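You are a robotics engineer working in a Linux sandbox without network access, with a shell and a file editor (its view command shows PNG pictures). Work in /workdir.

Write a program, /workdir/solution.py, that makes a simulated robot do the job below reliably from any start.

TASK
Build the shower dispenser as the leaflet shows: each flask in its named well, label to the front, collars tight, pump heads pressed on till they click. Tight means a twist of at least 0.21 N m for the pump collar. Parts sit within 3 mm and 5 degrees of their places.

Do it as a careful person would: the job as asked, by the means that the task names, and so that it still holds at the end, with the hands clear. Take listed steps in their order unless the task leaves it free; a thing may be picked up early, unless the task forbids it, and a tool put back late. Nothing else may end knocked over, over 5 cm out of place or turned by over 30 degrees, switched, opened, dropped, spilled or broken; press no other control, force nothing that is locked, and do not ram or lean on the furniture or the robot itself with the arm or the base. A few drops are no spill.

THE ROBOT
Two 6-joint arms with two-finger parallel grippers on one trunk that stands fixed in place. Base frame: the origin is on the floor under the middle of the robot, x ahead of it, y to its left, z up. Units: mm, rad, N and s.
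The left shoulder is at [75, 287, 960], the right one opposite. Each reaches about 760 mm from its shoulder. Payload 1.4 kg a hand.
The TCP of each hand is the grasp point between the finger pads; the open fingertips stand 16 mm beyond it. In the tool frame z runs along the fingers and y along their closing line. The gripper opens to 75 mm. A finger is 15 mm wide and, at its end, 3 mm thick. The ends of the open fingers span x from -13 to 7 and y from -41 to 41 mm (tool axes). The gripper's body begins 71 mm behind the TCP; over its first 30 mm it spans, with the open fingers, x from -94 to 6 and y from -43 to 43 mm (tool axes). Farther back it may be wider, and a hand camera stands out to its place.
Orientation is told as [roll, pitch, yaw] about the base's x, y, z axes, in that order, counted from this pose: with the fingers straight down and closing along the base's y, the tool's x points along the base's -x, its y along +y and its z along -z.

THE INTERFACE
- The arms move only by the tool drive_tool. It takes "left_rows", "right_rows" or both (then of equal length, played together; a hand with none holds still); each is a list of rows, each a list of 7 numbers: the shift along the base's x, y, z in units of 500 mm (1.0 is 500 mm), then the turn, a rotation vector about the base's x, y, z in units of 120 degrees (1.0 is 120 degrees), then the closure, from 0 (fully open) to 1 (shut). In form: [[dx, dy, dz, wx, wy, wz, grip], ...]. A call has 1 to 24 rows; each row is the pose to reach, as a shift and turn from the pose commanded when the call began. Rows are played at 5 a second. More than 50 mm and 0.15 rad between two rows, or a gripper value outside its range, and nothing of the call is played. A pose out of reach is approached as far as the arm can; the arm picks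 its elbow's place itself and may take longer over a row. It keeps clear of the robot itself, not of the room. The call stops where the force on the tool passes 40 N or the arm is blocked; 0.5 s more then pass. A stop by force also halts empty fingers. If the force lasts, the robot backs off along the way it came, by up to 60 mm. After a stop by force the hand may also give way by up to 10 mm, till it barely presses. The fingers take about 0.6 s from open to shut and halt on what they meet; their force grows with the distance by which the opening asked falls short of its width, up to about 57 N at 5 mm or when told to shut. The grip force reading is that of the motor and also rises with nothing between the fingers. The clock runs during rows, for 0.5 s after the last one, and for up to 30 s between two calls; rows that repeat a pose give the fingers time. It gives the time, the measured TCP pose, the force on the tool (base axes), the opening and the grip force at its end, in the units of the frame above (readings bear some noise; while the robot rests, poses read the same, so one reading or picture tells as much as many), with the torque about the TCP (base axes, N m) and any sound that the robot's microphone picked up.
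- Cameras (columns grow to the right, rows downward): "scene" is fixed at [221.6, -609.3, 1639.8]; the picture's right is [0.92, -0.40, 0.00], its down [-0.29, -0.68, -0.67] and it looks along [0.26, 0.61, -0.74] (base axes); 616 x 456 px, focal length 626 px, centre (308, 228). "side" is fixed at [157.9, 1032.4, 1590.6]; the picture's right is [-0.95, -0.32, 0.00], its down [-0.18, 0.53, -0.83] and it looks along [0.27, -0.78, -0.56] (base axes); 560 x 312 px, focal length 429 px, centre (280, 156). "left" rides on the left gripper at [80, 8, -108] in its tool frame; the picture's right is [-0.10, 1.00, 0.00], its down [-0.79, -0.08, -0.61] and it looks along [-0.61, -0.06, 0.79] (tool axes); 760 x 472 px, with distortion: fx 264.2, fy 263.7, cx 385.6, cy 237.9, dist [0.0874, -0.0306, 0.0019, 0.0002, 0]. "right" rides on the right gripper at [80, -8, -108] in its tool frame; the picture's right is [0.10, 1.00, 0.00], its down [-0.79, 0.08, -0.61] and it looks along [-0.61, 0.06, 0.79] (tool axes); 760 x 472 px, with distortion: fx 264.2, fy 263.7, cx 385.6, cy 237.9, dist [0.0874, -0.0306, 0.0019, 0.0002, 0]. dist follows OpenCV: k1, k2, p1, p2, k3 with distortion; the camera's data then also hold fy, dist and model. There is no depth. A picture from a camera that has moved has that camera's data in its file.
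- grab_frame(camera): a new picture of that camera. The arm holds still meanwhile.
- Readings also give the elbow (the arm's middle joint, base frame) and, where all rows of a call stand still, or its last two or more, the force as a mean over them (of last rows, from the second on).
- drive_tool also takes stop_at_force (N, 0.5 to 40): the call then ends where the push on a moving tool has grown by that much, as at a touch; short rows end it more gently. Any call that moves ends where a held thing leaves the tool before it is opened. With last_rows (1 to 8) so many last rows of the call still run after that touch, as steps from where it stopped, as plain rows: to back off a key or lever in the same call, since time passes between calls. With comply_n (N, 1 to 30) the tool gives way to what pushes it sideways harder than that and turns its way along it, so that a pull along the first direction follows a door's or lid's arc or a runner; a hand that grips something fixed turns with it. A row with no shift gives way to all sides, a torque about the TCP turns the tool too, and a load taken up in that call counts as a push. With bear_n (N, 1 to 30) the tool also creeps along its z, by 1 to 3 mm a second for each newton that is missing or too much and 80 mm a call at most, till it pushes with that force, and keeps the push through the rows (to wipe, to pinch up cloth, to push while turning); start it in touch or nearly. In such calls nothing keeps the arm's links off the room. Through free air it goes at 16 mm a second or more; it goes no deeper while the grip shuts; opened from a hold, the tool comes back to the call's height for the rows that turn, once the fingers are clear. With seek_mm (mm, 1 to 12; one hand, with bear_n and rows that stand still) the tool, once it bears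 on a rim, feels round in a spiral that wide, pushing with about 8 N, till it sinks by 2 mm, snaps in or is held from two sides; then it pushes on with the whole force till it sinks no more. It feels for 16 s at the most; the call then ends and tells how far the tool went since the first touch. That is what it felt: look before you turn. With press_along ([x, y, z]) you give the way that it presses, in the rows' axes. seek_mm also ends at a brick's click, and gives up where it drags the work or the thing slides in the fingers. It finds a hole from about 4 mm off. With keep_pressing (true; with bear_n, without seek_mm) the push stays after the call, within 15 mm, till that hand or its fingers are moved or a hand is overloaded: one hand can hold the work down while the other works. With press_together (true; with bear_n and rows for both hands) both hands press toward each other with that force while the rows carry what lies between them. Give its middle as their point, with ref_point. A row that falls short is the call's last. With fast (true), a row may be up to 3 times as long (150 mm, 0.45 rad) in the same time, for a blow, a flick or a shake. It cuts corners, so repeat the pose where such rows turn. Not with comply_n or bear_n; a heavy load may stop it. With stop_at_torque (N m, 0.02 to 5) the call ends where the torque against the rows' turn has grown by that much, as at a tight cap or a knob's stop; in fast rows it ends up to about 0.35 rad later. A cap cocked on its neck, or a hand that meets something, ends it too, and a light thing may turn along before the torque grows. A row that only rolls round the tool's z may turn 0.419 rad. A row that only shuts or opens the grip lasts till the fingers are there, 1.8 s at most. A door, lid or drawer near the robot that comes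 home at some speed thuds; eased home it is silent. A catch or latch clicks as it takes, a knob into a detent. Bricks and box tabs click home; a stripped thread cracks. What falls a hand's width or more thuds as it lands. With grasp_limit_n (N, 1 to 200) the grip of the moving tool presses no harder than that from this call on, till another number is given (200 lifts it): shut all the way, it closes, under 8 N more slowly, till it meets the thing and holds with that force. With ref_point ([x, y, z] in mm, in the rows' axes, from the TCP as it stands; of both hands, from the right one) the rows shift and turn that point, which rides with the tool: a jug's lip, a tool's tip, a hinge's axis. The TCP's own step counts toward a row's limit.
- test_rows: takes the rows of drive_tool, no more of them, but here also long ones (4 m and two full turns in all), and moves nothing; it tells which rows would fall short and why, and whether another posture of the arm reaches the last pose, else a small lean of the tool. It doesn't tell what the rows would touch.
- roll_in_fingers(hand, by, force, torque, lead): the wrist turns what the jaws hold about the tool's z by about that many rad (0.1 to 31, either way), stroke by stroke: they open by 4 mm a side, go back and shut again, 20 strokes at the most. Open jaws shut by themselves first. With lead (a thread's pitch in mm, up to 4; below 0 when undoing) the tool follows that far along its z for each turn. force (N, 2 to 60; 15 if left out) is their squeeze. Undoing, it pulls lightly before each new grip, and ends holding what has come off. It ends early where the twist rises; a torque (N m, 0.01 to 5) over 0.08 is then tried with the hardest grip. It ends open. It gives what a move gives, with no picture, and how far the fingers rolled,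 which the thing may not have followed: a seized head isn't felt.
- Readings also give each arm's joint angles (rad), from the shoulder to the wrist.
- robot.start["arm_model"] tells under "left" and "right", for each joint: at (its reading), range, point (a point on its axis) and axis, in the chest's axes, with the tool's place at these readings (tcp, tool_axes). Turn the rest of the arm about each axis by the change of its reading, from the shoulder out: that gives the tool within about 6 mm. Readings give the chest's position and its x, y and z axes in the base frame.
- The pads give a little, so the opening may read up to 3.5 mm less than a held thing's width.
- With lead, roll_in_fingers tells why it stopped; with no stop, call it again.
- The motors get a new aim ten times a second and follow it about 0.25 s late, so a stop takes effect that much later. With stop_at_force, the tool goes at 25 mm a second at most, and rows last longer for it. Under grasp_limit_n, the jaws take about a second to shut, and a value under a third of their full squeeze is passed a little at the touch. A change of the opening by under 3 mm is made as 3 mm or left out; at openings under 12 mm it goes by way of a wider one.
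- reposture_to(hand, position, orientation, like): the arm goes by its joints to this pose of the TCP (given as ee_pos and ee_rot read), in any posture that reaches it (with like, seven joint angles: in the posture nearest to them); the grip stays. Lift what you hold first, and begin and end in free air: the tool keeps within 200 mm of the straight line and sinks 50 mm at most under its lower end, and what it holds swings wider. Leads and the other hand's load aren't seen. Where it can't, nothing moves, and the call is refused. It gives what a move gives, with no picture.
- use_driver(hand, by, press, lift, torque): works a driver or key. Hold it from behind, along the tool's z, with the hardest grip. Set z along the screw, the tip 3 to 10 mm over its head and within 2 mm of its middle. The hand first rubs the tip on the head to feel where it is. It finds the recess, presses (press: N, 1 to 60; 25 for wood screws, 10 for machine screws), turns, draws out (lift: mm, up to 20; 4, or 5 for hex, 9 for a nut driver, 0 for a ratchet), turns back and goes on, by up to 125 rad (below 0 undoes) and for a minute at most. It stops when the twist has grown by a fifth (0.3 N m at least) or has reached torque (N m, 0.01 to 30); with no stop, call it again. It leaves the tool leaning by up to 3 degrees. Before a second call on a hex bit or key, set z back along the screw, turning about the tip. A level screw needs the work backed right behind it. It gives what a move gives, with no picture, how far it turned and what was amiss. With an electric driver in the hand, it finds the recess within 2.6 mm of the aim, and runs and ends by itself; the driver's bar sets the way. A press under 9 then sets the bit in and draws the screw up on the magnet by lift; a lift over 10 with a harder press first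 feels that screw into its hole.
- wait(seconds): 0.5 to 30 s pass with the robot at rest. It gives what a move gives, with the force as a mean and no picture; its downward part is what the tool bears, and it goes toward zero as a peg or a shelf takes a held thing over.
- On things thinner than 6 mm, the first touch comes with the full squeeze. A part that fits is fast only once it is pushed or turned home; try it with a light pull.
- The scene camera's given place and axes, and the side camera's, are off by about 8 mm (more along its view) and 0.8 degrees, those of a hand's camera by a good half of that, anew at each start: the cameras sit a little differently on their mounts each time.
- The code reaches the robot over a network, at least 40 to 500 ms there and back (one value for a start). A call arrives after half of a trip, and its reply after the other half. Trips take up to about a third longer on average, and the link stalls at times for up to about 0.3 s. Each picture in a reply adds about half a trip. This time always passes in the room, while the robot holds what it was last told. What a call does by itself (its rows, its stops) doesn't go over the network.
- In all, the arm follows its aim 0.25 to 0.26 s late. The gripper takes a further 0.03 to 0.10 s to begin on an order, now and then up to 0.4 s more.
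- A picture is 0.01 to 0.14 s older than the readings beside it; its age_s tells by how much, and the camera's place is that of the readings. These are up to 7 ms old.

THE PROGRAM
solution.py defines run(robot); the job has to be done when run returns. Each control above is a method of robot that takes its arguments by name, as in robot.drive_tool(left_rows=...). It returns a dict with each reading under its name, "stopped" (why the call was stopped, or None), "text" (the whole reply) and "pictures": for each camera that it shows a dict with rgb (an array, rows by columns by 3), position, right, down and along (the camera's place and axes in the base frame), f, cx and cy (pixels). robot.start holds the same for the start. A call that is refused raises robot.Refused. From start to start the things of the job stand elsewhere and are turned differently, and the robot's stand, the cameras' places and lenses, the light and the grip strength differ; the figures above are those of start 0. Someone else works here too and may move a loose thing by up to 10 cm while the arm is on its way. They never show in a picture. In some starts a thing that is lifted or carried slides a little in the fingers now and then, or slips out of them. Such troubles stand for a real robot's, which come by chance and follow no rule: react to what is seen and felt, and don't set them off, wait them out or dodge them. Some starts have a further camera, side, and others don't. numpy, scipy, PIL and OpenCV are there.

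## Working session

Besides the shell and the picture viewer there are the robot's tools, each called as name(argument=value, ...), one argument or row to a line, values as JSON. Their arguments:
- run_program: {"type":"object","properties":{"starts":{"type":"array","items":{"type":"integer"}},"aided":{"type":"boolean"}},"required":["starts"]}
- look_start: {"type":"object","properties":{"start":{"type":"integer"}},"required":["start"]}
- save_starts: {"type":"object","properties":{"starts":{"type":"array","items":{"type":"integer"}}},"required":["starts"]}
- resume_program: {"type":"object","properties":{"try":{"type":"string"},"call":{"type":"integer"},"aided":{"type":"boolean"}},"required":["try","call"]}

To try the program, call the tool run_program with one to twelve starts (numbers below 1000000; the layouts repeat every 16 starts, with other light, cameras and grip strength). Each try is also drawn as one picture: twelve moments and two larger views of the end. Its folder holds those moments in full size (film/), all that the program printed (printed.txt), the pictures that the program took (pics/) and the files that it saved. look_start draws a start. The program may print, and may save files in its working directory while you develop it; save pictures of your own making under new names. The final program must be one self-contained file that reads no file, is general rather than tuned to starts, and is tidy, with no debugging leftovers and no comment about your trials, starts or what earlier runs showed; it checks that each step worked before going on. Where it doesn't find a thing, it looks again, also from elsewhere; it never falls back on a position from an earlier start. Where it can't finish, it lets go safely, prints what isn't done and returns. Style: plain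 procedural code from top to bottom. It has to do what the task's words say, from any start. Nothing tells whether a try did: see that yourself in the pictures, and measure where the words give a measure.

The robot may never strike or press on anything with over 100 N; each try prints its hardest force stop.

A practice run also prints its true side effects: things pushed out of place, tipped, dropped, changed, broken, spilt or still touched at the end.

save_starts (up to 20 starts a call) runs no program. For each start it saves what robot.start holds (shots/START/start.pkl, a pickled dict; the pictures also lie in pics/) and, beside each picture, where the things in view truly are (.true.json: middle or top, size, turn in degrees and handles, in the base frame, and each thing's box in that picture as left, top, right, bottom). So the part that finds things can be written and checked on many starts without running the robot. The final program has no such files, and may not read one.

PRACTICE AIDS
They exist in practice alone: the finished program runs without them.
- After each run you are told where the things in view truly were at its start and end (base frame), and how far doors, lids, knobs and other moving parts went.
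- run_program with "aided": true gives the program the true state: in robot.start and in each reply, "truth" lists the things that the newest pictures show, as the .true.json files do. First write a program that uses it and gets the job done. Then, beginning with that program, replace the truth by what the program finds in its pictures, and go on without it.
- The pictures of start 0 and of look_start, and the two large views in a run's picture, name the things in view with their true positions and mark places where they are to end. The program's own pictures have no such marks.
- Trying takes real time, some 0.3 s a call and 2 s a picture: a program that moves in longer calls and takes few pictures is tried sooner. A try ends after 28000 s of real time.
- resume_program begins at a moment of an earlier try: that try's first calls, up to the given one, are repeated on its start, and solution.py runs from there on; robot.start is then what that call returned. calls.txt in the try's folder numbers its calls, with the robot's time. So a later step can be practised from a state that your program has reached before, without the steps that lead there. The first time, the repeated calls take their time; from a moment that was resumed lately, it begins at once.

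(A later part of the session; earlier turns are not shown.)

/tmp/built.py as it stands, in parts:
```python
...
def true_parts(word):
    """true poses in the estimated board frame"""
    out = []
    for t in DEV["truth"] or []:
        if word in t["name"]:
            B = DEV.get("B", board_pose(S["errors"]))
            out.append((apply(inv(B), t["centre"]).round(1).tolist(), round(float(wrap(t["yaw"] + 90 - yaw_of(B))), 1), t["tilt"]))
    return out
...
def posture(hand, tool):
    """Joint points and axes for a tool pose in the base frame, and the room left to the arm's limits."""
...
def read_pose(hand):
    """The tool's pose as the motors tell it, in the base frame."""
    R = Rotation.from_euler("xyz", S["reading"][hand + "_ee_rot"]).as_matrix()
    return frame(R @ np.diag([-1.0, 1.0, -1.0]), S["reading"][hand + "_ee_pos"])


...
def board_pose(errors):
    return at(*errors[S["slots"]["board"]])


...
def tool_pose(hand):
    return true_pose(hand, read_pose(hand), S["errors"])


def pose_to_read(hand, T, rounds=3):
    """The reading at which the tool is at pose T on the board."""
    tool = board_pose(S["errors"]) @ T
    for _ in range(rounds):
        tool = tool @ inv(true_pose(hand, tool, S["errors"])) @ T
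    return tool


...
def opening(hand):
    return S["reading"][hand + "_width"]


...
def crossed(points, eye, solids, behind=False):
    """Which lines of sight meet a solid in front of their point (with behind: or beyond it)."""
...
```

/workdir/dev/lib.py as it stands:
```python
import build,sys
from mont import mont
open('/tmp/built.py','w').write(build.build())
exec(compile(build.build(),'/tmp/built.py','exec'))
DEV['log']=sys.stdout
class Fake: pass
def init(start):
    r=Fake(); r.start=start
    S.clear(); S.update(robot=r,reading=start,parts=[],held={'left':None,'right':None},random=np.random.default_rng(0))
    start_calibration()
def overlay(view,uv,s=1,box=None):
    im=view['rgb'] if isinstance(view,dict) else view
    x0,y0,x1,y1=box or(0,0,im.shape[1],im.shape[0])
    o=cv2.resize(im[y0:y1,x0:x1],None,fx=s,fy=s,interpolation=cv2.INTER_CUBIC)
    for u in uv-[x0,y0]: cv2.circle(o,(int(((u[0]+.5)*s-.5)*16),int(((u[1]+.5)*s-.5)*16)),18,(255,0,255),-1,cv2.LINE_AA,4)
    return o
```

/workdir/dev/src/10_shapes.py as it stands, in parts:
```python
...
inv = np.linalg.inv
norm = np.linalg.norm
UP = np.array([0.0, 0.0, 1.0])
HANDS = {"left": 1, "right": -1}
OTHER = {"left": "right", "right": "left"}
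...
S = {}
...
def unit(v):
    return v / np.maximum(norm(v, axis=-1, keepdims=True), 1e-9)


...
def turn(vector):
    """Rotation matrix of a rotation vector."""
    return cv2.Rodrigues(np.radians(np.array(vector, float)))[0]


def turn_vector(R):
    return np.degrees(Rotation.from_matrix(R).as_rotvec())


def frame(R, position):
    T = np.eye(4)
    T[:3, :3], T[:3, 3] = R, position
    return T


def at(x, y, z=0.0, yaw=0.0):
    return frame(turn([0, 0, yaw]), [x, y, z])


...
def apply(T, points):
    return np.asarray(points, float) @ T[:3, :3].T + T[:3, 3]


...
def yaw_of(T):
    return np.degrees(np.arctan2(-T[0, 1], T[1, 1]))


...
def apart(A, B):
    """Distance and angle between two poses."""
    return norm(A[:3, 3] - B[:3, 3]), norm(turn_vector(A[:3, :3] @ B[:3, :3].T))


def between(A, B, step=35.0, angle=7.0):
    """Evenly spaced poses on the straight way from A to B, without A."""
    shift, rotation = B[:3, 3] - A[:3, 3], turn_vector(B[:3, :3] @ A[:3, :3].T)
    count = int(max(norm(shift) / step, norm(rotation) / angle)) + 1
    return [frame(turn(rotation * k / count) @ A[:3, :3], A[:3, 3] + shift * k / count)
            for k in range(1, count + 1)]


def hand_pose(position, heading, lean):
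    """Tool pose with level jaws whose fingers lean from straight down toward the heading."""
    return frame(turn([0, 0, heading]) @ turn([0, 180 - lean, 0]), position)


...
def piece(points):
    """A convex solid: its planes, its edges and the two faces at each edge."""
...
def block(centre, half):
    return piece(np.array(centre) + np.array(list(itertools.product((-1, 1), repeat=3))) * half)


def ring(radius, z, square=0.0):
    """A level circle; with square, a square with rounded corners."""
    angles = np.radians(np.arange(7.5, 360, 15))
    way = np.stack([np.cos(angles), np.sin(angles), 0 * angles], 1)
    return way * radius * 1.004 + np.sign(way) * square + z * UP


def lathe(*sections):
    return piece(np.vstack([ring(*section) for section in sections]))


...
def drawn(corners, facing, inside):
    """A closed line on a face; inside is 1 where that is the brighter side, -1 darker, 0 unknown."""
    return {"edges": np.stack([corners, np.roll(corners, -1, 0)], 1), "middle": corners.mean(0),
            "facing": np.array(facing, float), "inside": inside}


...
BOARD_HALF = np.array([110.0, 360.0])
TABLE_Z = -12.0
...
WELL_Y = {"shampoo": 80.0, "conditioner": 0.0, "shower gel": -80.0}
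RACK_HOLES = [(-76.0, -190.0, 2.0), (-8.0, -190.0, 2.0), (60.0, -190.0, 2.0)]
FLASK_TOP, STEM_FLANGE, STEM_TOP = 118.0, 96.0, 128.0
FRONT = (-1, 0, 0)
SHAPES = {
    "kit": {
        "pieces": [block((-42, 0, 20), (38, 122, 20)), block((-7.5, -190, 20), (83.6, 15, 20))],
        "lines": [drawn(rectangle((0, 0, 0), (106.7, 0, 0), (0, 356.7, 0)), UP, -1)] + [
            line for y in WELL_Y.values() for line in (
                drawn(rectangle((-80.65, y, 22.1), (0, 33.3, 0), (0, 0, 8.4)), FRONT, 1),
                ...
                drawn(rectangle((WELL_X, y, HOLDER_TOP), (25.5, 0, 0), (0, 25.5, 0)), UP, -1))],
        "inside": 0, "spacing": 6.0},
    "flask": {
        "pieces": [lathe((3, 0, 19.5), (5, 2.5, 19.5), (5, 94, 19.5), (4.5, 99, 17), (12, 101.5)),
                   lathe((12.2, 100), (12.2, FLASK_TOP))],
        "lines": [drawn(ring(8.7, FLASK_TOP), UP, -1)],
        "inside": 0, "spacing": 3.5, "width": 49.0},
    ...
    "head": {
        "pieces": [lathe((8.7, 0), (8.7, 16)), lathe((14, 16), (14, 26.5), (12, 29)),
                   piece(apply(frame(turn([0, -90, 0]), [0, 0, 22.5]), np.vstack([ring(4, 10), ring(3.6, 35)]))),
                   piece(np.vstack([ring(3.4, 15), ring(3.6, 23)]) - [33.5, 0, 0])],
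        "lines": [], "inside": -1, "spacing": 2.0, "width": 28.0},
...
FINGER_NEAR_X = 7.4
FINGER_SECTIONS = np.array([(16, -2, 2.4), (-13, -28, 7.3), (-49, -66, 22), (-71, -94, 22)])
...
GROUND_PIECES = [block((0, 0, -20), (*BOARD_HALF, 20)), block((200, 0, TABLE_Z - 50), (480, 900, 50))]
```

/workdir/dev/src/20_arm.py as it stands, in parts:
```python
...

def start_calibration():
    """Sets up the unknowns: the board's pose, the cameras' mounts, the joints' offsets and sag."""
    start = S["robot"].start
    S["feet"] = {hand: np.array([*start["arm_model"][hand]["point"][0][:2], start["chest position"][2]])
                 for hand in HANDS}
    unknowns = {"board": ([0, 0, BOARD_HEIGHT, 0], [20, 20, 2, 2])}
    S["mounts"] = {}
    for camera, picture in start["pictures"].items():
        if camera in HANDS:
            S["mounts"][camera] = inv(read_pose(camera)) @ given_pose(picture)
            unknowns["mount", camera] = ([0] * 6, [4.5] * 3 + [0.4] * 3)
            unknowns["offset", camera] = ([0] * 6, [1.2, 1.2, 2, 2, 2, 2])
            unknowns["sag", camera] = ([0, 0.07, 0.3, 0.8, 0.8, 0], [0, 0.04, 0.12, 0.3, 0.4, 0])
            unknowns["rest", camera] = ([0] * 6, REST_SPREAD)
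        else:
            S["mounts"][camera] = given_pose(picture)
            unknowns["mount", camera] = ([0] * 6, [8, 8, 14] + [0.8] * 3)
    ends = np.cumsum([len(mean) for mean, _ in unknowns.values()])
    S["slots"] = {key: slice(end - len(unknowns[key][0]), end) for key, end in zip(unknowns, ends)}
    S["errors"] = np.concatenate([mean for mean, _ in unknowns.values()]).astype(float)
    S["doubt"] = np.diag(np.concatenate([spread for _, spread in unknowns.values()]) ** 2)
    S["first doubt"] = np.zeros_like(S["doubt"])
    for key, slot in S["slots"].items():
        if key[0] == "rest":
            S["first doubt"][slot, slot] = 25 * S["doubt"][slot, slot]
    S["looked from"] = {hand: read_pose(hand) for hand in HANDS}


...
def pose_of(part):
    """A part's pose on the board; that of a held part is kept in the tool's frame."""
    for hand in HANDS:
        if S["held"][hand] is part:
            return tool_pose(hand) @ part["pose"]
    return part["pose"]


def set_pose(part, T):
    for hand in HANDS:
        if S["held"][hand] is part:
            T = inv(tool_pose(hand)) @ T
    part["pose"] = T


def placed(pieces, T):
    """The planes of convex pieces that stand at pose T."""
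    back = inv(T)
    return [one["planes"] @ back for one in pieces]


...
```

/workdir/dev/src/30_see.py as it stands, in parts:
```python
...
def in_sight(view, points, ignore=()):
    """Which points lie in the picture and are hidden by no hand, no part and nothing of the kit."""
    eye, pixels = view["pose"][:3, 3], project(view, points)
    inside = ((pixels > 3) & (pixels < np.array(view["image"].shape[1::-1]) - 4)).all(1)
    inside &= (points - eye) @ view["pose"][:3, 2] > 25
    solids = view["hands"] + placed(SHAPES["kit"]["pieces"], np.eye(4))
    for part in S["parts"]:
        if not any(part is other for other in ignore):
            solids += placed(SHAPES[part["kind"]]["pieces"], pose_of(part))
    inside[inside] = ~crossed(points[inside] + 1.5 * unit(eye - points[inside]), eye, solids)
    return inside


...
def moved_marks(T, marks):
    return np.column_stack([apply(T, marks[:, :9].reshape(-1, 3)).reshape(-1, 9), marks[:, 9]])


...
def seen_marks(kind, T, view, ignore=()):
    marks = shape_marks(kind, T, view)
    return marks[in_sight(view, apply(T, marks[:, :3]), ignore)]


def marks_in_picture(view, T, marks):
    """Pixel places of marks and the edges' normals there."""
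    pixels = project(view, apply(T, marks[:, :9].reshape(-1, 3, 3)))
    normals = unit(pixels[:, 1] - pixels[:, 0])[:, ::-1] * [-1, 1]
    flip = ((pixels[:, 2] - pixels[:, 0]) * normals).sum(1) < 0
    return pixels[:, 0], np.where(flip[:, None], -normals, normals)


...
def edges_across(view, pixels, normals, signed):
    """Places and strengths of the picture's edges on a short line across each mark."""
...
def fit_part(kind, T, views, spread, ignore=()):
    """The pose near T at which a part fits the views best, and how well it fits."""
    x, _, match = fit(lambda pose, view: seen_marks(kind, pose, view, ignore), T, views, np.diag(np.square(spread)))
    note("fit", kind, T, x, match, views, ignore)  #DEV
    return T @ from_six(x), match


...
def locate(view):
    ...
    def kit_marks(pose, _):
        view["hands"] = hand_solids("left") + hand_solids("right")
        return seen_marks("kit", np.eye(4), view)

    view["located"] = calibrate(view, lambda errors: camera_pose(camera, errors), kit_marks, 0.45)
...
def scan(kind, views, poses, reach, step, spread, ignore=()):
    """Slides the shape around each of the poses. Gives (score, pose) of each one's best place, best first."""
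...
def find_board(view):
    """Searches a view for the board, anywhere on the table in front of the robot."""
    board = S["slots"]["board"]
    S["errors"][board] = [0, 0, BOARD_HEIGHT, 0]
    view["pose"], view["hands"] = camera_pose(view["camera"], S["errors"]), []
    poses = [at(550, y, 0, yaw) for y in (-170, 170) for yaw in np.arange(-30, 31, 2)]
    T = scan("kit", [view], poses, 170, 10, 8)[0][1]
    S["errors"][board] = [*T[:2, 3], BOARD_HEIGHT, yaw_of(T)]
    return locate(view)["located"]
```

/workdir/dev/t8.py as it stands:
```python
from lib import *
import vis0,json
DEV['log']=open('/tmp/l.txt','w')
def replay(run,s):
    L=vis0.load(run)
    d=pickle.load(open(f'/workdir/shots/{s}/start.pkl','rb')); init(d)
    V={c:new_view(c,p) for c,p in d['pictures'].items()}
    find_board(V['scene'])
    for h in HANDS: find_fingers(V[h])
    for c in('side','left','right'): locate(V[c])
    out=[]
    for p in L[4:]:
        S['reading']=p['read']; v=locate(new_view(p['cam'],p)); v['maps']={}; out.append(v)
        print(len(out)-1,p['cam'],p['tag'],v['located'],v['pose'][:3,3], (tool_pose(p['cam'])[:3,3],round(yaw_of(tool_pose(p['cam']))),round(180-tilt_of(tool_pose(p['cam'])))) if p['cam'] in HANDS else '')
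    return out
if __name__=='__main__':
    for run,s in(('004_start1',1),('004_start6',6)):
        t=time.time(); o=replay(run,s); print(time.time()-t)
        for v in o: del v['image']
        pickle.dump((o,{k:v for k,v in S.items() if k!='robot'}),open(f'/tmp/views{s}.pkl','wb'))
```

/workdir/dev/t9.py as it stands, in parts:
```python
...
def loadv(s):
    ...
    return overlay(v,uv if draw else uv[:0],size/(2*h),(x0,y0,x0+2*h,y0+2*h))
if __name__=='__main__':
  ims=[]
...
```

```bash
cd /workdir/dev; python3 - <<'E'
import re
p='src/10_shapes.py'; s=open(p).read()
s=s.replace('''RACK_HOLES = [(-76.0, -190.0, 2.0), (-8.0, -190.0, 2.0), (60.0, -190.0, 2.0)]
''','''RACK_PLACE, RACK_HOLES, RACK_FLOOR = (-9.5, -190.0), (-68.0, 0.0, 68.0), 2.0
''')
s=s.replace('''    "kit": {
        "pieces": [block((-42, 0, 20), (38, 122, 20)), block((-7.5, -190, 20), (83.6, 15, 20))],''','''    "holder": {
        "pieces": [block((-42, 0, 20), (38, 122, 20))],''')
s=s.replace('''        "inside": 0, "spacing": 6.0},
''','''        "inside": 0, "spacing": 6.0},
    "rack": {"pieces": [block((0, 0, 20), (83.6, 15, 20))], "lines": [], "inside": 0, "spacing": 6.0},
''')
open(p,'w').write(s)
p='src/20_arm.py'; s=open(p).read()
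s=s.replace('''def placed(pieces, T):''','''def parts_but(ignore):
    return [part for part in S["parts"] if not any(part is other for other in ignore)]


def placed(pieces, T):''')
open(p,'w').write(s)
p='src/30_see.py'; s=open(p).read()
s=s.replace('''hidden by no hand, no part and nothing of the kit."""''','''hidden by no hand and no part."""''')
s=s.replace('''    solids = view["hands"] + placed(SHAPES["kit"]["pieces"], np.eye(4))
    for part in S["parts"]:
        if not any(part is other for other in ignore):
            solids += placed(SHAPES[part["kind"]]["pieces"], pose_of(part))
''','''    solids = list(view["hands"])
    for part in parts_but(ignore):
        solids += placed(SHAPES[part["kind"]]["pieces"], pose_of(part))
''')
s=s.replace('''        return seen_marks("kit", np.eye(4), view)
''','''        return np.vstack([moved_marks(part["pose"], seen_marks(part["kind"], part["pose"], view))
                          for part in (S["holder"], S["rack"])])
''')
s=s.replace('''    T = scan("kit", [view], poses, 170, 10, 8)[0][1]''','''    T = scan("holder", [view], poses, 170, 10, 8, S["parts"])[0][1]''')
open(p,'w').write(s)
p='lib.py'; s=open(p).read()
s=s.replace("    start_calibration()","    S['holder']={'kind':'holder','pose':np.eye(4)}; S['rack']={'kind':'rack','pose':at(*RACK_PLACE)}; S['parts']+=[S['holder'],S['rack']]\n    start_calibration()")
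open(p,'w').write(s)
E
python3 t7.py; python3 t8.py | grep -c True; cat > t10.py <<'E'
from t9 import *
def smooth(v,kind,T,ig):
    m=seen_marks(kind,T,v,ig)
    if len(m)<5: return 0,0
    px,n=marks_in_picture(v,T,m); pl,st=edges_across(v,px,n,m[:,9])
    return (st/(1+(pl/1.1)**2)**2).max(1).sum(),len(m)
def tune(kind,make,x,items,steps=(1,.5,.3,.2,.1),spread=[1,1,.01,.01,.01,1]):
    """items: (state, part, views)"""
    x=np.array(x,float)
    def f(x):
        SHAPES[kind].update(make(*x)); t=np.zeros(2)
        for st,p,vs in items:
            S.update(st)
            for v in vs: t+=smooth(v,kind,pose_of(p),[p])
        return t[0]/t[1]
    for step in steps:
        best=f(x)
        for i in range(len(x)):
            for sg in(1,-1):
                n=0
                while n<3:
                    y=x.copy(); y[i]+=sg*step; fy=f(y)
                    if fy<=best: break
                    x,best=y,fy; n+=1
                if n: break
        f(x)
        for st,p,vs in items:
            S.update(st); set_pose(p,fit_part(kind,pose_of(p),vs,spread,[p])[0])
    print(kind,x,round(f(x),3),flush=True)
MAKE={
'rack':(lambda a,b,h:{'pieces':[block((0,0,h/2),(a,b,h/2))]},[83.6,15,40]),
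'flask':(lambda r,w,z0,z1,w2,r2,z2,rn,top,rb:{'pieces':[lathe((r-1,0,w-r),(r,z0,w-r),(r,z1,w-r),(r2,z2,w2-r2),(12,101.5)),lathe((rn,100),(rn,top))],'lines':[drawn(ring(rb,top),UP,-1)]},[5,24.5,2.5,94,21.5,4.5,99,12.2,118,8.7]),
'stem':(lambda rt,z0,z1,rb,rf,zf,zf2,ru,zu,rn,top:{'pieces':[lathe((rt,0),(rt,z0+1)),lathe((rt,z0),(rb,z1),(rb,zf)),lathe((rf,zf),(rf,max(zf2,zf+.5))),lathe((ru,zf2),(ru,zu)),lathe((rn,zu),(rn,top))]},[2.75,66,74,7.5,12,96,98,6.3,114,3.8,128]),
'collar':(lambda r,h,rh:{'pieces':[lathe((r,0),(r,h))],'lines':[drawn(ring(rh,h),UP,-1),drawn(ring(r-.1,h),UP,0)]},[16.5,22,6.7]),
'head':(lambda rs,z0,rc,z1,rt,top,zs,r0,r1,l,rd,zd,xd:{'pieces':[lathe((rs,0),(rs,z0)),lathe((rc,z0),(rc,z1),(rt,top)),piece(apply(frame(turn([0,-90,0]),[0,0,zs]),np.vstack([ring(r0,10),ring(r1,l)]))),piece(np.vstack([ring(rd,zd),ring(r1,zs)])-[xd,0,0])]},[8.7,16,14,26.5,12,29,22.5,4,3.6,35,3.4,15,33.5])}
if __name__=='__main__':
    items=[]
    for s in (1,6):
        o=loadv(s)
        for kind in ('flask','stem','collar','head'):
            for c,yaw,_ in true_parts(kind):
                T=at(c[0],c[1],2 if kind=='stem' else 0,yaw)
                if kind=='head': T=T@at(11.5,0)
                S['parts'].append({'kind':kind,'pose':T})
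        for p in S['parts'][1:]:
            vs=[o[k] for k in((27,39,36,3,22) if p['kind']=='flask' else (0,1,20,13,37))]
            p['pose'],m=fit_part(p['kind'],p['pose'],vs,[3,3,.01,.01,.01,3],[p])
            items.append((dict(S),p,vs))
    for kind in sys.argv[1:]:
        tune(kind,*MAKE[kind],[i for i in items if i[1]['kind']==kind])
        print([i[1]['pose'][:2,3] for i in items if i[1]['kind']==kind])
E
(time python3 t10.py rack flask collar) & python3 t10.py stem head; wait
```

```text
0 True [12.41  6.92 -0.3  -0.37] [True, True, True] [-2.96  5.3  -1.29  0.01] 3.0
1 True [ 6.23  2.16 -0.31  0.35] [True, True, True] [ 6.45  2.74 -0.1   0.33] 2.8
2 True [ 0.32 -6.05  0.42 -0.34] [True, True, True] [8.43 4.42 0.72 0.12] 2.7
3 True [10.84 -7.86 -0.35 -0.35] [True, True, True] [ 0.18 -1.24 -0.52  0.04] 2.6
4 True [11.22 -0.3  -0.28 -0.39] [True, True, True] [ 9.29 -3.08  0.44 -0.7 ] 2.7
5 True [-14.08   0.16  -0.02  -1.24] [True, True, True] [13.03 -1.61  0.02 -0.68] 3.0
6 True [ 1.32 -0.93 -0.02 -0.23] [True, True, True] [ 7.89  0.89 -0.04  0.05] 2.8
7 True [-6.69 13.19 -0.64  0.68] [True, True, True] [-1.53  3.82 -0.75  0.46] 2.8
8 True [ 1.16  1.39 -0.25 -1.56] [True, True, True] [ 0.67 -6.02 -0.72 -1.47] 3.0
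9 True [21.35  1.46  0.04 -0.62] [True, True, True] [10.04 -3.44 -0.04 -0.92] 3.0
10 True [-2.13  3.51  0.08 -0.74] [True, True, True] [ 2.34 -0.01  0.14 -0.33] 3.1
11 True [  1.95 -15.14   0.06   0.05] [True, True, True] [ 2.4   0.37 -0.53  0.6 ] 3.0
12 True [14.11 -7.71 -0.61 -0.4 ] [True, True, True] [ 7.51 -2.52 -0.7  -0.14] 2.5
13 True [ 1.94 -3.8  -0.28  0.35] [True, True, True] [-0.01 -0.68 -0.65  0.44] 2.8
14 True [ 3.28  4.43 -0.24  0.33] [True, True, True] [ 2.02  3.6  -0.22  0.39] 2.7
15 True [10.73 10.16 -0.48  1.34] [True, True, True] [ 0.86  2.05 -0.69  0.21] 2.7
120
rack [83.6 15.  40.3] 0.712
[array([ -12.32, -190.19]), array([ -12.38, -190.2 ])]
flask [  6.   24.5   2.5  92.7  22.5   5.5  99.   12.8 117.6   7.8] 0.712
stem [  2.75  66.3   73.2    7.5   12.    94.3   99.     6.5  113.8    4.1  127.2 ] 0.71
[array([-82.17, 192.23]), array([ 48.89, 258.78]), array([-65.03, 310.67]), array([-65.31, 200.32]), array([ 30.11, 255.25]), array([-65.58, 310.67])]
collar [17.5 21.1  6.4] 0.794
[array([ -77.62, -255.6 ]), array([  -9.  , -255.68]), array([  39.53, -255.8 ]), array([ -77.62, -255.67]), array([   4.07, -252.67]), array([  57.72, -240.6 ])]
[array([ -78.45, -190.24]), array([  -9.95, -190.19]), array([  58.7, -190.2]), array([ -78.46, -190.2 ]), array([  -9.93, -190.2 ]), array([  58.55, -190.18])]
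head [ 8.7 17.6 14.  27.  11.9 29.  22.   2.2  3.3 32.5  2.7 16.  33.1] 0.798
[array([ -62.82, -320.64]), array([   5.59, -320.76]), array([  74.29, -321.12]), array([ -62.95, -320.68]), array([ -16.56, -313.77]), array([  74.28, -320.98])]
real	0m28.428s
user	0m28.798s
sys	0m0.888s
```

```bash
cd /workdir/dev; python3 - <<'E'
p='src/10_shapes.py'; s=open(p).read()
s=s.replace("(83.6, 15, 20)","(86, 15, 20)").replace("(-68.0, 0.0, 68.0)","(-68.3, 0.0, 68.3)")
s=s.replace('''[lathe((3, 0, 19.5), (5, 2.5, 19.5), (5, 94, 19.5), (4.5, 99, 17), (12, 101.5)),
                   lathe((12.2, 100), (12.2, FLASK_TOP))],
        "lines": [drawn(ring(8.7, FLASK_TOP), UP, -1)],''','''[lathe((5, 0, 18.5), (6, 2.5, 18.5), (6, 93, 18.5), (5.5, 99, 17), (12, 101.5)),
                   lathe((12.6, 100), (12.6, FLASK_TOP))],
        "lines": [drawn(ring(8.2, FLASK_TOP), UP, -1)],''')
s=s.replace('''[lathe((8.7, 0), (8.7, 16)), lathe((14, 16), (14, 26.5), (12, 29)),
                   piece(apply(frame(turn([0, -90, 0]), [0, 0, 22.5]), np.vstack([ring(4, 10), ring(3.6, 35)]))),
                   piece(np.vstack([ring(3.4, 15), ring(3.6, 23)]) - [33.5, 0, 0])],''','''[lathe((8.7, 0), (8.7, 17)), lathe((14, 17), (14, 27), (12, 29)),
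                   piece(apply(frame(turn([0, -90, 0]), [0, 0, 22.5]), np.vstack([ring(3.3, 10), ring(3.3, 34)]))),
                   piece(np.vstack([ring(3, 16), ring(3.3, 22.5)]) - [33.3, 0, 0])],''')
open(p,'w').write(s)
E
cat > src/40_move.py <<'E'


# ---------------------------------------------------------------- moving the hands
# To keep clear of things, a hand, its arm and what it holds are covered with balls: rows of
# (centre, radius).

class Trouble(Exception):
    """A step that did not work out and may be tried again."""


def balls_along(a, b, radius, count):
    return np.column_stack([np.linspace(a, b, count), np.full(count, radius)])


def moved_balls(T, balls):
    return np.column_stack([apply(T, balls[:, :3]), balls[:, 3]])


def finger_balls():
    balls = []
    for z in np.arange(16, -66, -8):
        far, thick = (np.interp(-z, -FINGER_SECTIONS[:, 0], FINGER_SECTIONS[:, k]) for k in (1, 2))
        balls += [balls_along((far, y, z), (FINGER_NEAR_X, y, z), 0, int(3 - far / 9)) for y in (0, thick)]
    return np.vstack(balls)


def skin_balls(kind):
    edges = np.vstack([one["edges"] for one in SHAPES[kind]["pieces"]])
    points = np.linspace(edges[:, 0], edges[:, 1], 12).reshape(-1, 3)
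    points = points[np.unique((points / 6).round(), axis=0, return_index=True)[1]]
    return np.column_stack([points, np.zeros(len(points))])


FINGER_BALLS = finger_balls()
SKIN_BALLS = {kind: skin_balls(kind) for kind in SHAPES}
PALM_BALLS = np.vstack([balls_along((x, -36, -76), (x, 36, -76), 15, 5) for x in (-6, -25, -44, -63, -82)]
                       + [balls_along((-44, 0, -115), (-44, 0, -215), 40, 4)])


def hand_balls(hand, width):
    """The balls of a hand at that opening and of what it holds, in the tool frame."""
    camera = apply(S["mounts"][hand], (0, 0, -14))
    finger = FINGER_BALLS + [0, width / 2, 0, 0]
    balls = [finger, finger * [1, -1, 1, 1], PALM_BALLS, [[*camera, 19]], balls_along(camera, (-20, 0, -122), 8, 7)]
    if S["held"][hand]:
        balls.append(moved_balls(S["held"][hand]["pose"], SKIN_BALLS[S["held"][hand]["kind"]]))
    return np.vstack(balls)


def arm_at(hand, T):
    """Coarse balls of the whole arm with its tool at T, and the room left to the arm's limits."""
    points, _, room = posture(hand, pose_to_read(hand, T, 1))
    points = apply(inv(board_pose(S["errors"])), points)
    links = [balls_along(points[k], points[k + 1], 48, 6) for k in (1, 2, 3)]
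    tool = np.array([(-5, -25, -5, 25), (-5, 25, -5, 25), (-40, -20, -65, 56), (-40, 20, -65, 56),
                     (-44, 0, -150, 50), (85, 0, -118, 25), (35, 0, -118, 20)], float)
    return np.vstack(links + [moved_balls(T, tool)]), room


def between_balls(a, b):
    return (norm(a[:, None, :3] - b[:, :3], axis=2) - a[:, 3:] - b[:, 3]).min()


def boxed(pieces, T):
    corners = [apply(T, one["points"]) for one in pieces]
    return [(planes, points.min(0), points.max(0)) for planes, points in zip(placed(pieces, T), corners)]


def obstacles(ignore=()):
    """The solids of the parts that stand about, each with its bounding box."""
    return [solid for part in parts_but([*ignore, *S["held"].values()])
            for solid in boxed(SHAPES[part["kind"]]["pieces"], part["pose"])]


def gap(balls, solids, least=25.0):
    """The distance between balls and solids, if it is less than least."""
    lows, highs = balls[:, :3] - balls[:, 3:], balls[:, :3] + balls[:, 3:]
    lowest, highest = lows.min(0), highs.max(0)
    for planes, low, high in solids:
        if (highest > low - least).all() and (lowest < high + least).all():
            near = balls[((highs > low - least) & (lows < high + least)).all(1)]
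            least = ((near[:, :3] @ planes[:, :3].T + planes[:, 3]).max(1) - near[:, 3]).min(initial=least)
    return least


GROUND = boxed(GROUND_PIECES, np.eye(4))


def clearance(balls, T, solids):
    balls = moved_balls(T, balls)
    return gap(balls, solids) if gap(balls, GROUND) > 2.5 else -1.0


def plan_way(hand, goal):
    """Poses on a way to the goal that is in reach and clear of the parts and the other arm, or None."""
    start, balls, solids = tool_pose(hand), hand_balls(hand, opening(hand)), obstacles()
    other = arm_at(OTHER[hand], tool_pose(OTHER[hand]))[0]

    def margins(T):
        arm, room = arm_at(hand, T)
        return np.array([gap(moved_balls(T, balls), solids + GROUND), between_balls(arm, other), room])

    at_start, at_goal = margins(start), margins(goal)
    if (at_goal < [0, 15, 0]).any():
        return None

    def free(T):
        near_ends = np.minimum(at_start + 0.1 * apart(T, start)[0], at_goal + 0.1 * apart(T, goal)[0]) - 4
        return (margins(T) > np.minimum([16, 25, 3], near_ends)).all()

    foot = apply(inv(board_pose(S["errors"])), S["feet"][hand])

    def detour(T, back, height):
        shift = back * unit((foot - T[:3, 3]) * [1, 1, 0])
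        return at(*shift[:2], max(0, height - T[2, 3])) @ T

    def leg(A, B):
        poses = between(A, B, 15, 5)
        return all(free(T) for T in poses[1::3] + poses[::3] + poses[2::3])

    if leg(start, goal):
        return between(start, goal)
    options = list(itertools.product((0, 40, 80, 130), (0, 130, 180, 230, 280)))
    firsts = [T for option in options for T in [detour(start, *option)] if leg(start, T)]
    lasts = [T for option in options for T in [detour(goal, *option)] if leg(T, goal)]
    for A, B in sorted(itertools.product(firsts, lasts),
                       key=lambda via: apart(start, via[0])[0] + apart(*via)[0] + apart(via[1], goal)[0]):
        if leg(A, B):
            return between(start, A) + [A] + between(A, B) + [B] + between(B, goal)
    return None


def play(hand, rows, **options):
    rows = [[*map(float, row), S["closure"][hand]] for row in rows]
    S["reading"] = S["robot"].drive_tool(**{hand + "_rows": rows}, **options)
    S["heard"] += S["reading"]["text"]
    if S["reading"]["stopped"]:
        raise Trouble(f"the {hand} hand was stopped: {S['reading']['stopped']}")


def drive(hand, poses):
    """Moves the tool through poses. Rows count from where it is, so its lag is made up for."""
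    for first in range(0, len(poses), 24):
        start = read_pose(hand)
        tools = [pose_to_read(hand, T) for T in poses[first:first + 24]]
        play(hand, [np.r_[(tool[:3, 3] - start[:3, 3]) / 500, turn_vector(tool[:3, :3] @ start[:3, :3].T) / 120]
                    for tool in tools])


def move(hand, goal, step=35.0):
    drive(hand, between(tool_pose(hand), goal, step))


def settle(hand, goal, within=0.7):
    """Moves straight to the goal and corrects until the tool is that near to it (mm and degrees)."""
    for _ in range(7):
        if max(apart(tool_pose(hand), goal)) < within:
            return
        move(hand, goal, 12)
    if max(apart(tool_pose(hand), goal)) > within + 3:
        raise Trouble(f"the {hand} hand does not get to its place")


def travel(hand, goal, may_park=True):
    """Takes the tool through free air to the goal; the other arm makes way if it has to."""
    if max(apart(tool_pose(hand), goal)) < 5:
        return
    poses = plan_way(hand, goal)
    if poses is None and may_park:
        park(OTHER[hand])
        poses = plan_way(hand, goal)
    if poses is None:
        raise Trouble(f"no free way for the {hand} hand")
    drive(hand, poses)
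    if apart(tool_pose(hand), goal)[0] > 30:
        raise Trouble(f"the {hand} hand fell short")


def park(hand):
    travel(hand, inv(board_pose(S["errors"])) @ hand_pose((320, 340 * HANDS[hand], 990), -20 * HANDS[hand], 30), False)


def set_jaws(hand, width, force=200):
    S["closure"][hand] = float(np.clip(1 - width / 75, 0, 1))
    play(hand, np.zeros((2, 6)), grasp_limit_n=force)


def felt(hand):
    """Force and torque on the tool, in the board's axes."""
    R = board_pose(S["errors"])[:3, :3]
    return np.r_[S["reading"][hand + "_wrist_force"] @ R, S["reading"][hand + "_ft_torque"] @ R]


def watch(hand, point, bearing, elevation, distance, other_poses=()):
    """Aims a hand's camera at a point from about that side, clear of the other hand's coming poses."""
    balls, solids, other = hand_balls(hand, 75), obstacles(), OTHER[hand]
    other_arm = np.vstack([arm_at(other, T)[0] for T in [tool_pose(other), *other_poses]])
    options = itertools.product(range(-90, 91, 15), (-10, 0, 12, 24), (0, 40, 80, 140), (-36, -18, 0, 18, 36))
    for swing, rise, farther, aside in sorted(options, key=lambda option: norm(np.divide(option, (20, 15, 45, 30)))):
        way = turn([0, 0, bearing + swing]) @ turn([0, elevation + rise, 0])[:, 0]
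        eye = point - (distance + farther) * way
        T = hand_pose(eye, bearing + swing + aside, 70 - elevation - rise) @ at(*-S["mounts"][hand][:3, 3])
        arm, room = arm_at(hand, T)
        if room < 12 or between_balls(arm, other_arm) < 40 or gap(moved_balls(T, balls), solids + GROUND) < 24:
            continue
        if crossed(np.array([point - 45 * way]), eye, [solid[0] for solid in solids])[0]:
            continue
        log("watch", hand, point, bearing + swing, elevation + rise, distance + farther, aside)  #DEV
        travel(hand, T)
        if opening(hand) < 70:
            set_jaws(hand, 75)
        return
    park(hand)
E
cat > t11.py <<'E'
from t9 import *
exec(open('src/50_find.py').read())
DEV['log']=sys.stdout
for s in (1,6):
    o=loadv(s)
    for kind,c,vs in(('flask',(-20,255),[27,58]),('collar',(-10,-255),[0,58]),('head',(0,-320),[0,58])):
        t=time.time()
        r=search(kind,[o[k] for k in vs],np.array(c),150,3)
        print(kind,time.time()-t,true_parts(kind))
E
cat > src/50_find.py <<'E'


# ---------------------------------------------------------------- finding the parts

YAWS = {"flask": range(0, 90, 15), "stem": [0], "collar": [0], "head": range(0, 360, 30)}


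def ground_at(x, y):
    return 0.0 if (np.abs([x, y]) < BOARD_HALF).all() else TABLE_Z


def standing(shift, yaw):
    """The spread of a part that stands upright on a known level."""
    return [shift, shift, 0.1, 0.1, 0.1, yaw]


def search(kind, views, centre, reach, count):
    """Adds up to count parts of a kind that stand within reach of a place and aren't known yet."""
    line = np.arange(25 - reach, reach, 50)
    poses = [at(x, y, ground_at(x, y), yaw) for x in centre[0] + line for y in centre[1] + line for yaw in YAWS[kind]]
    tried, fits = [], []
    for score, T in scan(kind, views, poses, 27, 3, 4):
        if len(tried) < 8 + 2 * count and all(apart(T, other)[0] > 10 for other in tried):
            if gap(moved_balls(T, SKIN_BALLS[kind]), obstacles()) > -5:
                tried.append(T)
                log("scan", kind, score)  #DEV
                fits.append(fit_part(kind, at(*T[:2, 3], ground_at(*T[:2, 3]), yaw_of(T)), views, standing(4, 15)))
    found = []
    for T, match in sorted(fits, key=lambda result: -result[1]):
        if match > 0.3 and len(found) < count and gap(moved_balls(T, SKIN_BALLS[kind]), obstacles()) > -3:
            found.append({"kind": kind, "pose": T})
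            S["parts"].append(found[-1])
    return found
E
python3 t11.py | cut -c1-170 | paste - - | sed 's/\[0|[0-9]*s\]//g; s/dx \[[^]]*\]//' | cut -c1-200
```

```text
 scan flask 0.47	   fit#0 flask [None, None]  -> [ 49.   258.53   0.02   0.01  -0.02  68.65] 0.57
 scan flask 0.41	   fit#1 flask [None, None]  -> [-82.09 192.28   0.01   0.01  -0.02  24.08] 0.65
 scan flask 0.39	   fit#2 flask [None, None]  -> [-64.75 310.8   -0.01   0.01  -0.01   0.68] 0.52
 scan flask 0.23	   fit#3 flask [None, None]  -> [ -1.31 300.77   0.    -0.    -0.    22.54] 0.15
 scan flask 0.23	   fit#4 flask [None, None]  -> [ -3.31 270.37   0.    -0.01   0.01  -7.22] 0.29
 scan flask 0.23	   fit#5 flask [None, None]  -> [ 34.28 215.64   0.    -0.01   0.    70.24] 0.34
 scan flask 0.22	   fit#6 flask [None, None]  -> [-82.02 192.28   0.01   0.01  -0.03  24.12] 0.65
 scan flask 0.22	   fit#7 flask [None, None]  -> [ 79.49 199.12  -0.     0.     0.    67.79] 0.38
 scan flask 0.21	   fit#8 flask [None, None]  -> [  7.74 144.58   0.    -0.    -0.    73.65] 0.22
 scan flask 0.21	   fit#9 flask [None, None]  -> [ 93.02 227.25   0.    -0.     0.01  80.56] 0.34
 scan flask 0.2	   fit#10 flask [None, None]  -> [ 27.32 195.45   0.     0.    -0.    74.27] 0.29
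 scan flask 0.2	   fit#11 flask [None, None]  -> [-83.26 253.05   0.    -0.01  -0.01  65.58] 0.26
 scan flask 0.2	   fit#12 flask [None, None]  -> [-80.98 189.21   0.    -0.02   0.01  56.58] 0.36
 scan flask 0.2	   fit#13 flask [None, None]  -> [-83.93 302.48   0.     0.01   0.01  45.15] 0.29
flask 1.7771284580230713 [([-82.7, 191.2, 59.0], 25.0, 0), ([47.0, 257.8, 59.0], -23.0, 0), ([-65.9, 309.9, 59.0], 0.0, 0)]	 scan collar 0.49
   fit#14 collar [None, None]  -> [  -9.97 -255.29    0.01    0.     -0.01   -4.39] 0.48	 scan collar 0.47
   fit#15 collar [None, None]  -> [ -78.14 -255.31    0.02    0.     -0.01  -11.37] 0.48	 scan collar 0.47
   fit#16 collar [None, None]  -> [  38.58 -254.94    0.02    0.01   -0.01   -9.53] 0.5	 scan collar 0.35
   fit#17 collar [None, None]  -> [ -63.26 -321.41    0.     -0.      0.     11.88] 0.3	 scan collar 0.34
   fit#18 collar [None, None]  -> [  82.02 -320.15   -0.01   -0.      0.      4.19] 0.25	 scan collar 0.27
   fit#19 collar [None, None]  -> [   6.27 -321.45   -0.01    0.     -0.     -2.09] 0.23	 scan collar 0.23
   fit#20 collar [None, None]  -> [  82.38 -320.17   -0.02   -0.      0.      3.18] 0.25	 scan collar 0.21
   fit#21 collar [None, None]  -> [  16.82 -147.05   -0.      0.     -0.      4.1 ] 0.18	 scan collar 0.2
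   fit#22 collar [None, None]  -> [ -77.8  -376.26  -12.      0.     -0.      2.08] 0.28	 scan collar 0.2
   fit#23 collar [None, None]  -> [  89.03 -149.71    0.      0.      0.     -0.47] 0.2	 scan collar 0.2
   fit#24 collar [None, None]  -> [  89.41 -149.     -0.      0.      0.      3.6 ] 0.21	 scan collar 0.2
   fit#25 collar [None, None]  -> [ 101.19 -381.01  -12.     -0.      0.      3.93] 0.16	 scan collar 0.18
   fit#26 collar [None, None]  -> [-151.87 -171.51  -12.      0.     -0.      2.13] 0.25	 scan collar 0.17
   fit#27 collar [None, None]  -> [-108.45 -376.73  -12.      0.      0.     -1.84] 0.27	collar 0.9991834163665771 [([-77.1, -255.8, 11.0], 0.0, 0), ([-9.1, -255.5, 11.0], 0.0, 0), ([38.9, -254.8, 11.
 scan head 0.47	   fit#28 head [None, None]  -> [  73.68 -320.58    0.03   -0.     -0.     -0.4 ] 0.59
 scan head 0.44	   fit#29 head [None, None]  -> [   5.2  -320.51    0.02   -0.     -0.      0.23] 0.61
 scan head 0.4	   fit#30 head [None, None]  -> [ -63.31 -320.61    0.01    0.     -0.      0.03] 0.68
 scan head 0.24	   fit#31 head [None, None]  -> [  13.62 -231.66   -0.      0.     -0.     99.59] 0.2
 scan head 0.21	   fit#32 head [None, None]  -> [-106.9  -255.84  -12.      0.     -0.    143.34] 0.31
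 scan head 0.2	   fit#33 head [None, None]  -> [-112.2  -186.43  -12.     -0.      0.    -88.08] 0.2
 scan head 0.2	   fit#34 head [None, None]  -> [-114.86 -379.29  -12.      0.      0.    -88.21] 0.29
 scan head 0.19	   fit#35 head [None, None]  -> [ -12.82 -220.26   -0.01   -0.     -0.     57.45] 0.18
 scan head 0.19	   fit#36 head [None, None]  -> [  41.03 -220.01   -0.      0.      0.     50.53] 0.23
 scan head 0.19	   fit#37 head [None, None]  -> [ 111.39 -375.92  -12.      0.      0.    -92.02] 0.2
 scan head 0.19	   fit#38 head [None, None]  -> [  99.26 -170.93   -0.      0.     -0.     -3.8 ] 0.19
 scan head 0.19	   fit#39 head [None, None]  -> [ -83.01 -372.25  -12.     -0.     -0.    -34.47] 0.23
 scan head 0.18	   fit#40 head [None, None]  -> [ -97.1  -229.99   -0.      0.      0.     88.28] 0.21
 scan head 0.18	   fit#41 head [None, None]  -> [  13.38 -231.51   -0.      0.     -0.    100.  ] 0.2
head 2.526113271713257 [([-73.9, -320.8, 14.0], 0.0, 0), ([-5.8, -320.4, 14.0], 0.0, 0), ([62.2, -320.0, 14.0], 0.0, 0)]	 scan flask 0.5
   fit#42 flask [None, None]  -> [-65.34 200.27   0.01   0.03  -0.06   0.01] 0.59	 scan flask 0.43
   fit#43 flask [None, None]  -> [-65.37 310.17   0.    -0.02  -0.03   1.06] 0.54	 scan flask 0.43
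   fit#44 flask [None, None]  -> [ 29.63 254.92   0.02  -0.01  -0.02  -0.12] 0.54	 scan flask 0.21
   fit#45 flask [None, None]  -> [  3.74 199.5    0.     0.01  -0.    43.07] 0.23	 scan flask 0.2
   fit#46 flask [None, None]  -> [-38.97 256.81  -0.    -0.01   0.    38.74] 0.23	 scan flask 0.18
   fit#47 flask [None, None]  -> [-101.52  147.64    0.      0.01   -0.01   23.65] 0.26	 scan flask 0.18
   fit#48 flask [None, None]  -> [-112.98  309.13  -12.      0.     -0.     90.62] 0.33	 scan flask 0.17
   fit#49 flask [None, None]  -> [-36.01 360.51  -0.    -0.    -0.    46.55] 0.26	 scan flask 0.16
   fit#50 flask [None, None]  -> [120.97 255.88 -12.01  -0.    -0.01   0.03] 0.2	 scan flask 0.16
   fit#51 flask [None, None]  -> [-20.88 355.38   0.     0.01  -0.    16.64] 0.22	 scan flask 0.15
   fit#52 flask [None, None]  -> [-92.68 122.64  -0.    -0.     0.01  62.77] 0.18	 scan flask 0.15
   fit#53 flask [None, None]  -> [  2.72 333.37  -0.01  -0.    -0.01  -0.56] 0.22	 scan flask 0.15
   fit#54 flask [None, None]  -> [ 46.26 319.52   0.     0.    -0.    41.29] 0.21	 scan flask 0.15
   fit#55 flask [None, None]  -> [-116.02  161.22  -12.      0.01   -0.01   69.27] 0.24	flask 1.8501195907592773 [([-65.5, 199.8, 59.0], 0.0, 0), ([29.7, 254.9, 59.0], 0.0, 0), ([-65.3, 310.0, 59.0], 
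 scan collar 0.44	   fit#56 collar [None, None]  -> [   3.27 -252.89    0.01    0.     -0.01    7.48] 0.46
 scan collar 0.43	   fit#57 collar [None, None]  -> [ -78.26 -255.58   -0.01   -0.01   -0.     -0.06] 0.44
 scan collar 0.41	   fit#58 collar [None, None]  -> [  57.89 -241.07    0.02   -0.     -0.01   -1.92] 0.46
 scan collar 0.32	   fit#59 collar [None, None]  -> [ -11.87 -314.14   -0.01    0.      0.     -3.01] 0.21
 scan collar 0.29	   fit#60 collar [None, None]  -> [  99.6  -330.72    0.     -0.      0.      0.25] 0.17
 scan collar 0.27	   fit#61 collar [None, None]  -> [  69.77 -352.26   -0.      0.     -0.      0.59] 0.26
 scan collar 0.26	   fit#62 collar [None, None]  -> [ -86.38 -309.34   -0.     -0.     -0.     -2.41] 0.2
 scan collar 0.26	   fit#63 collar [None, None]  -> [  87.2  -360.83  -12.01   -0.      0.      7.27] 0.22
 scan collar 0.23	   fit#64 collar [None, None]  -> [  85.28 -224.76    0.      0.      0.     -1.86] 0.25
 scan collar 0.22	   fit#65 collar [None, None]  -> [ -21.85 -299.12    0.01    0.      0.      4.9 ] 0.19
 scan collar 0.21	   fit#66 collar [None, None]  -> [  59.75 -307.52    0.      0.      0.     -1.67] 0.21
 scan collar 0.2	   fit#67 collar [None, None]  -> [   3.21 -252.7     0.02    0.     -0.01    3.38] 0.46
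 scan collar 0.2	   fit#68 collar [None, None]  -> [ -90.29 -316.39    0.01    0.      0.     -2.41] 0.19
 scan collar 0.2	   fit#69 collar [None, None]  -> [  68.51 -243.99   -0.02   -0.     -0.     -2.11] 0.19
collar 0.9876883029937744 [([-77.7, -255.4, 11.0], 0.0, 0), ([3.2, -252.2, 11.0], 65.0, 0), ([56.6, -239.4, 11.0], 100.0, 0)]	 scan head 0.42
   fit#70 head [None, None]  -> [ -62.69 -320.81   -0.01    0.      0.     -0.68] 0.62	 scan head 0.39
   fit#71 head [None, None]  -> [ -16.42 -313.81    0.01    0.     -0.    126.97] 0.66	 scan head 0.38
   fit#72 head [None, None]  -> [  74.36 -321.21    0.01    0.      0.     -0.26] 0.49	 scan head 0.22
   fit#73 head [None, None]  -> [ -98.44 -228.44   -0.01    0.      0.    163.57] 0.21	 scan head 0.21
   fit#74 head [None, None]  -> [  95.4  -337.22    0.      0.     -0.     45.41] 0.2	 scan head 0.21
   fit#75 head [None, None]  -> [-108.68 -324.93   -0.     -0.     -0.   -166.67] 0.2	 scan head 0.21
   fit#76 head [None, None]  -> [  31.48 -216.92    0.     -0.      0.     96.15] 0.27	 scan head 0.2
   fit#77 head [None, None]  -> [  18.   -220.05    0.     -0.      0.    120.69] 0.18	 scan head 0.19
   fit#78 head [None, None]  -> [ -94.11 -219.67   -0.      0.     -0.    146.01] 0.22	 scan head 0.19
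   fit#79 head [None, None]  -> [  48.96 -270.22   -0.     -0.     -0.   -149.12] 0.23	 scan head 0.19
   fit#80 head [None, None]  -> [   6.09 -221.11    0.     -0.      0.    -25.65] 0.18	 scan head 0.19
   fit#81 head [None, None]  -> [-115.57 -171.2   -12.     -0.     -0.   -176.55] 0.13	 scan head 0.19
   fit#82 head [None, None]  -> [  51.06 -314.92    0.      0.      0.   -178.04] 0.27	 scan head 0.19
   fit#83 head [None, None]  -> [  28.35 -229.34   -0.     -0.     -0.      5.73] 0.29	head 2.5714473724365234 [([-74.3, -320.3, 14.0], 0.0, 0), ([-9.2, -321.9, 14.0], 127.0, 0), ([61.8, -320.2, 14.0]
```

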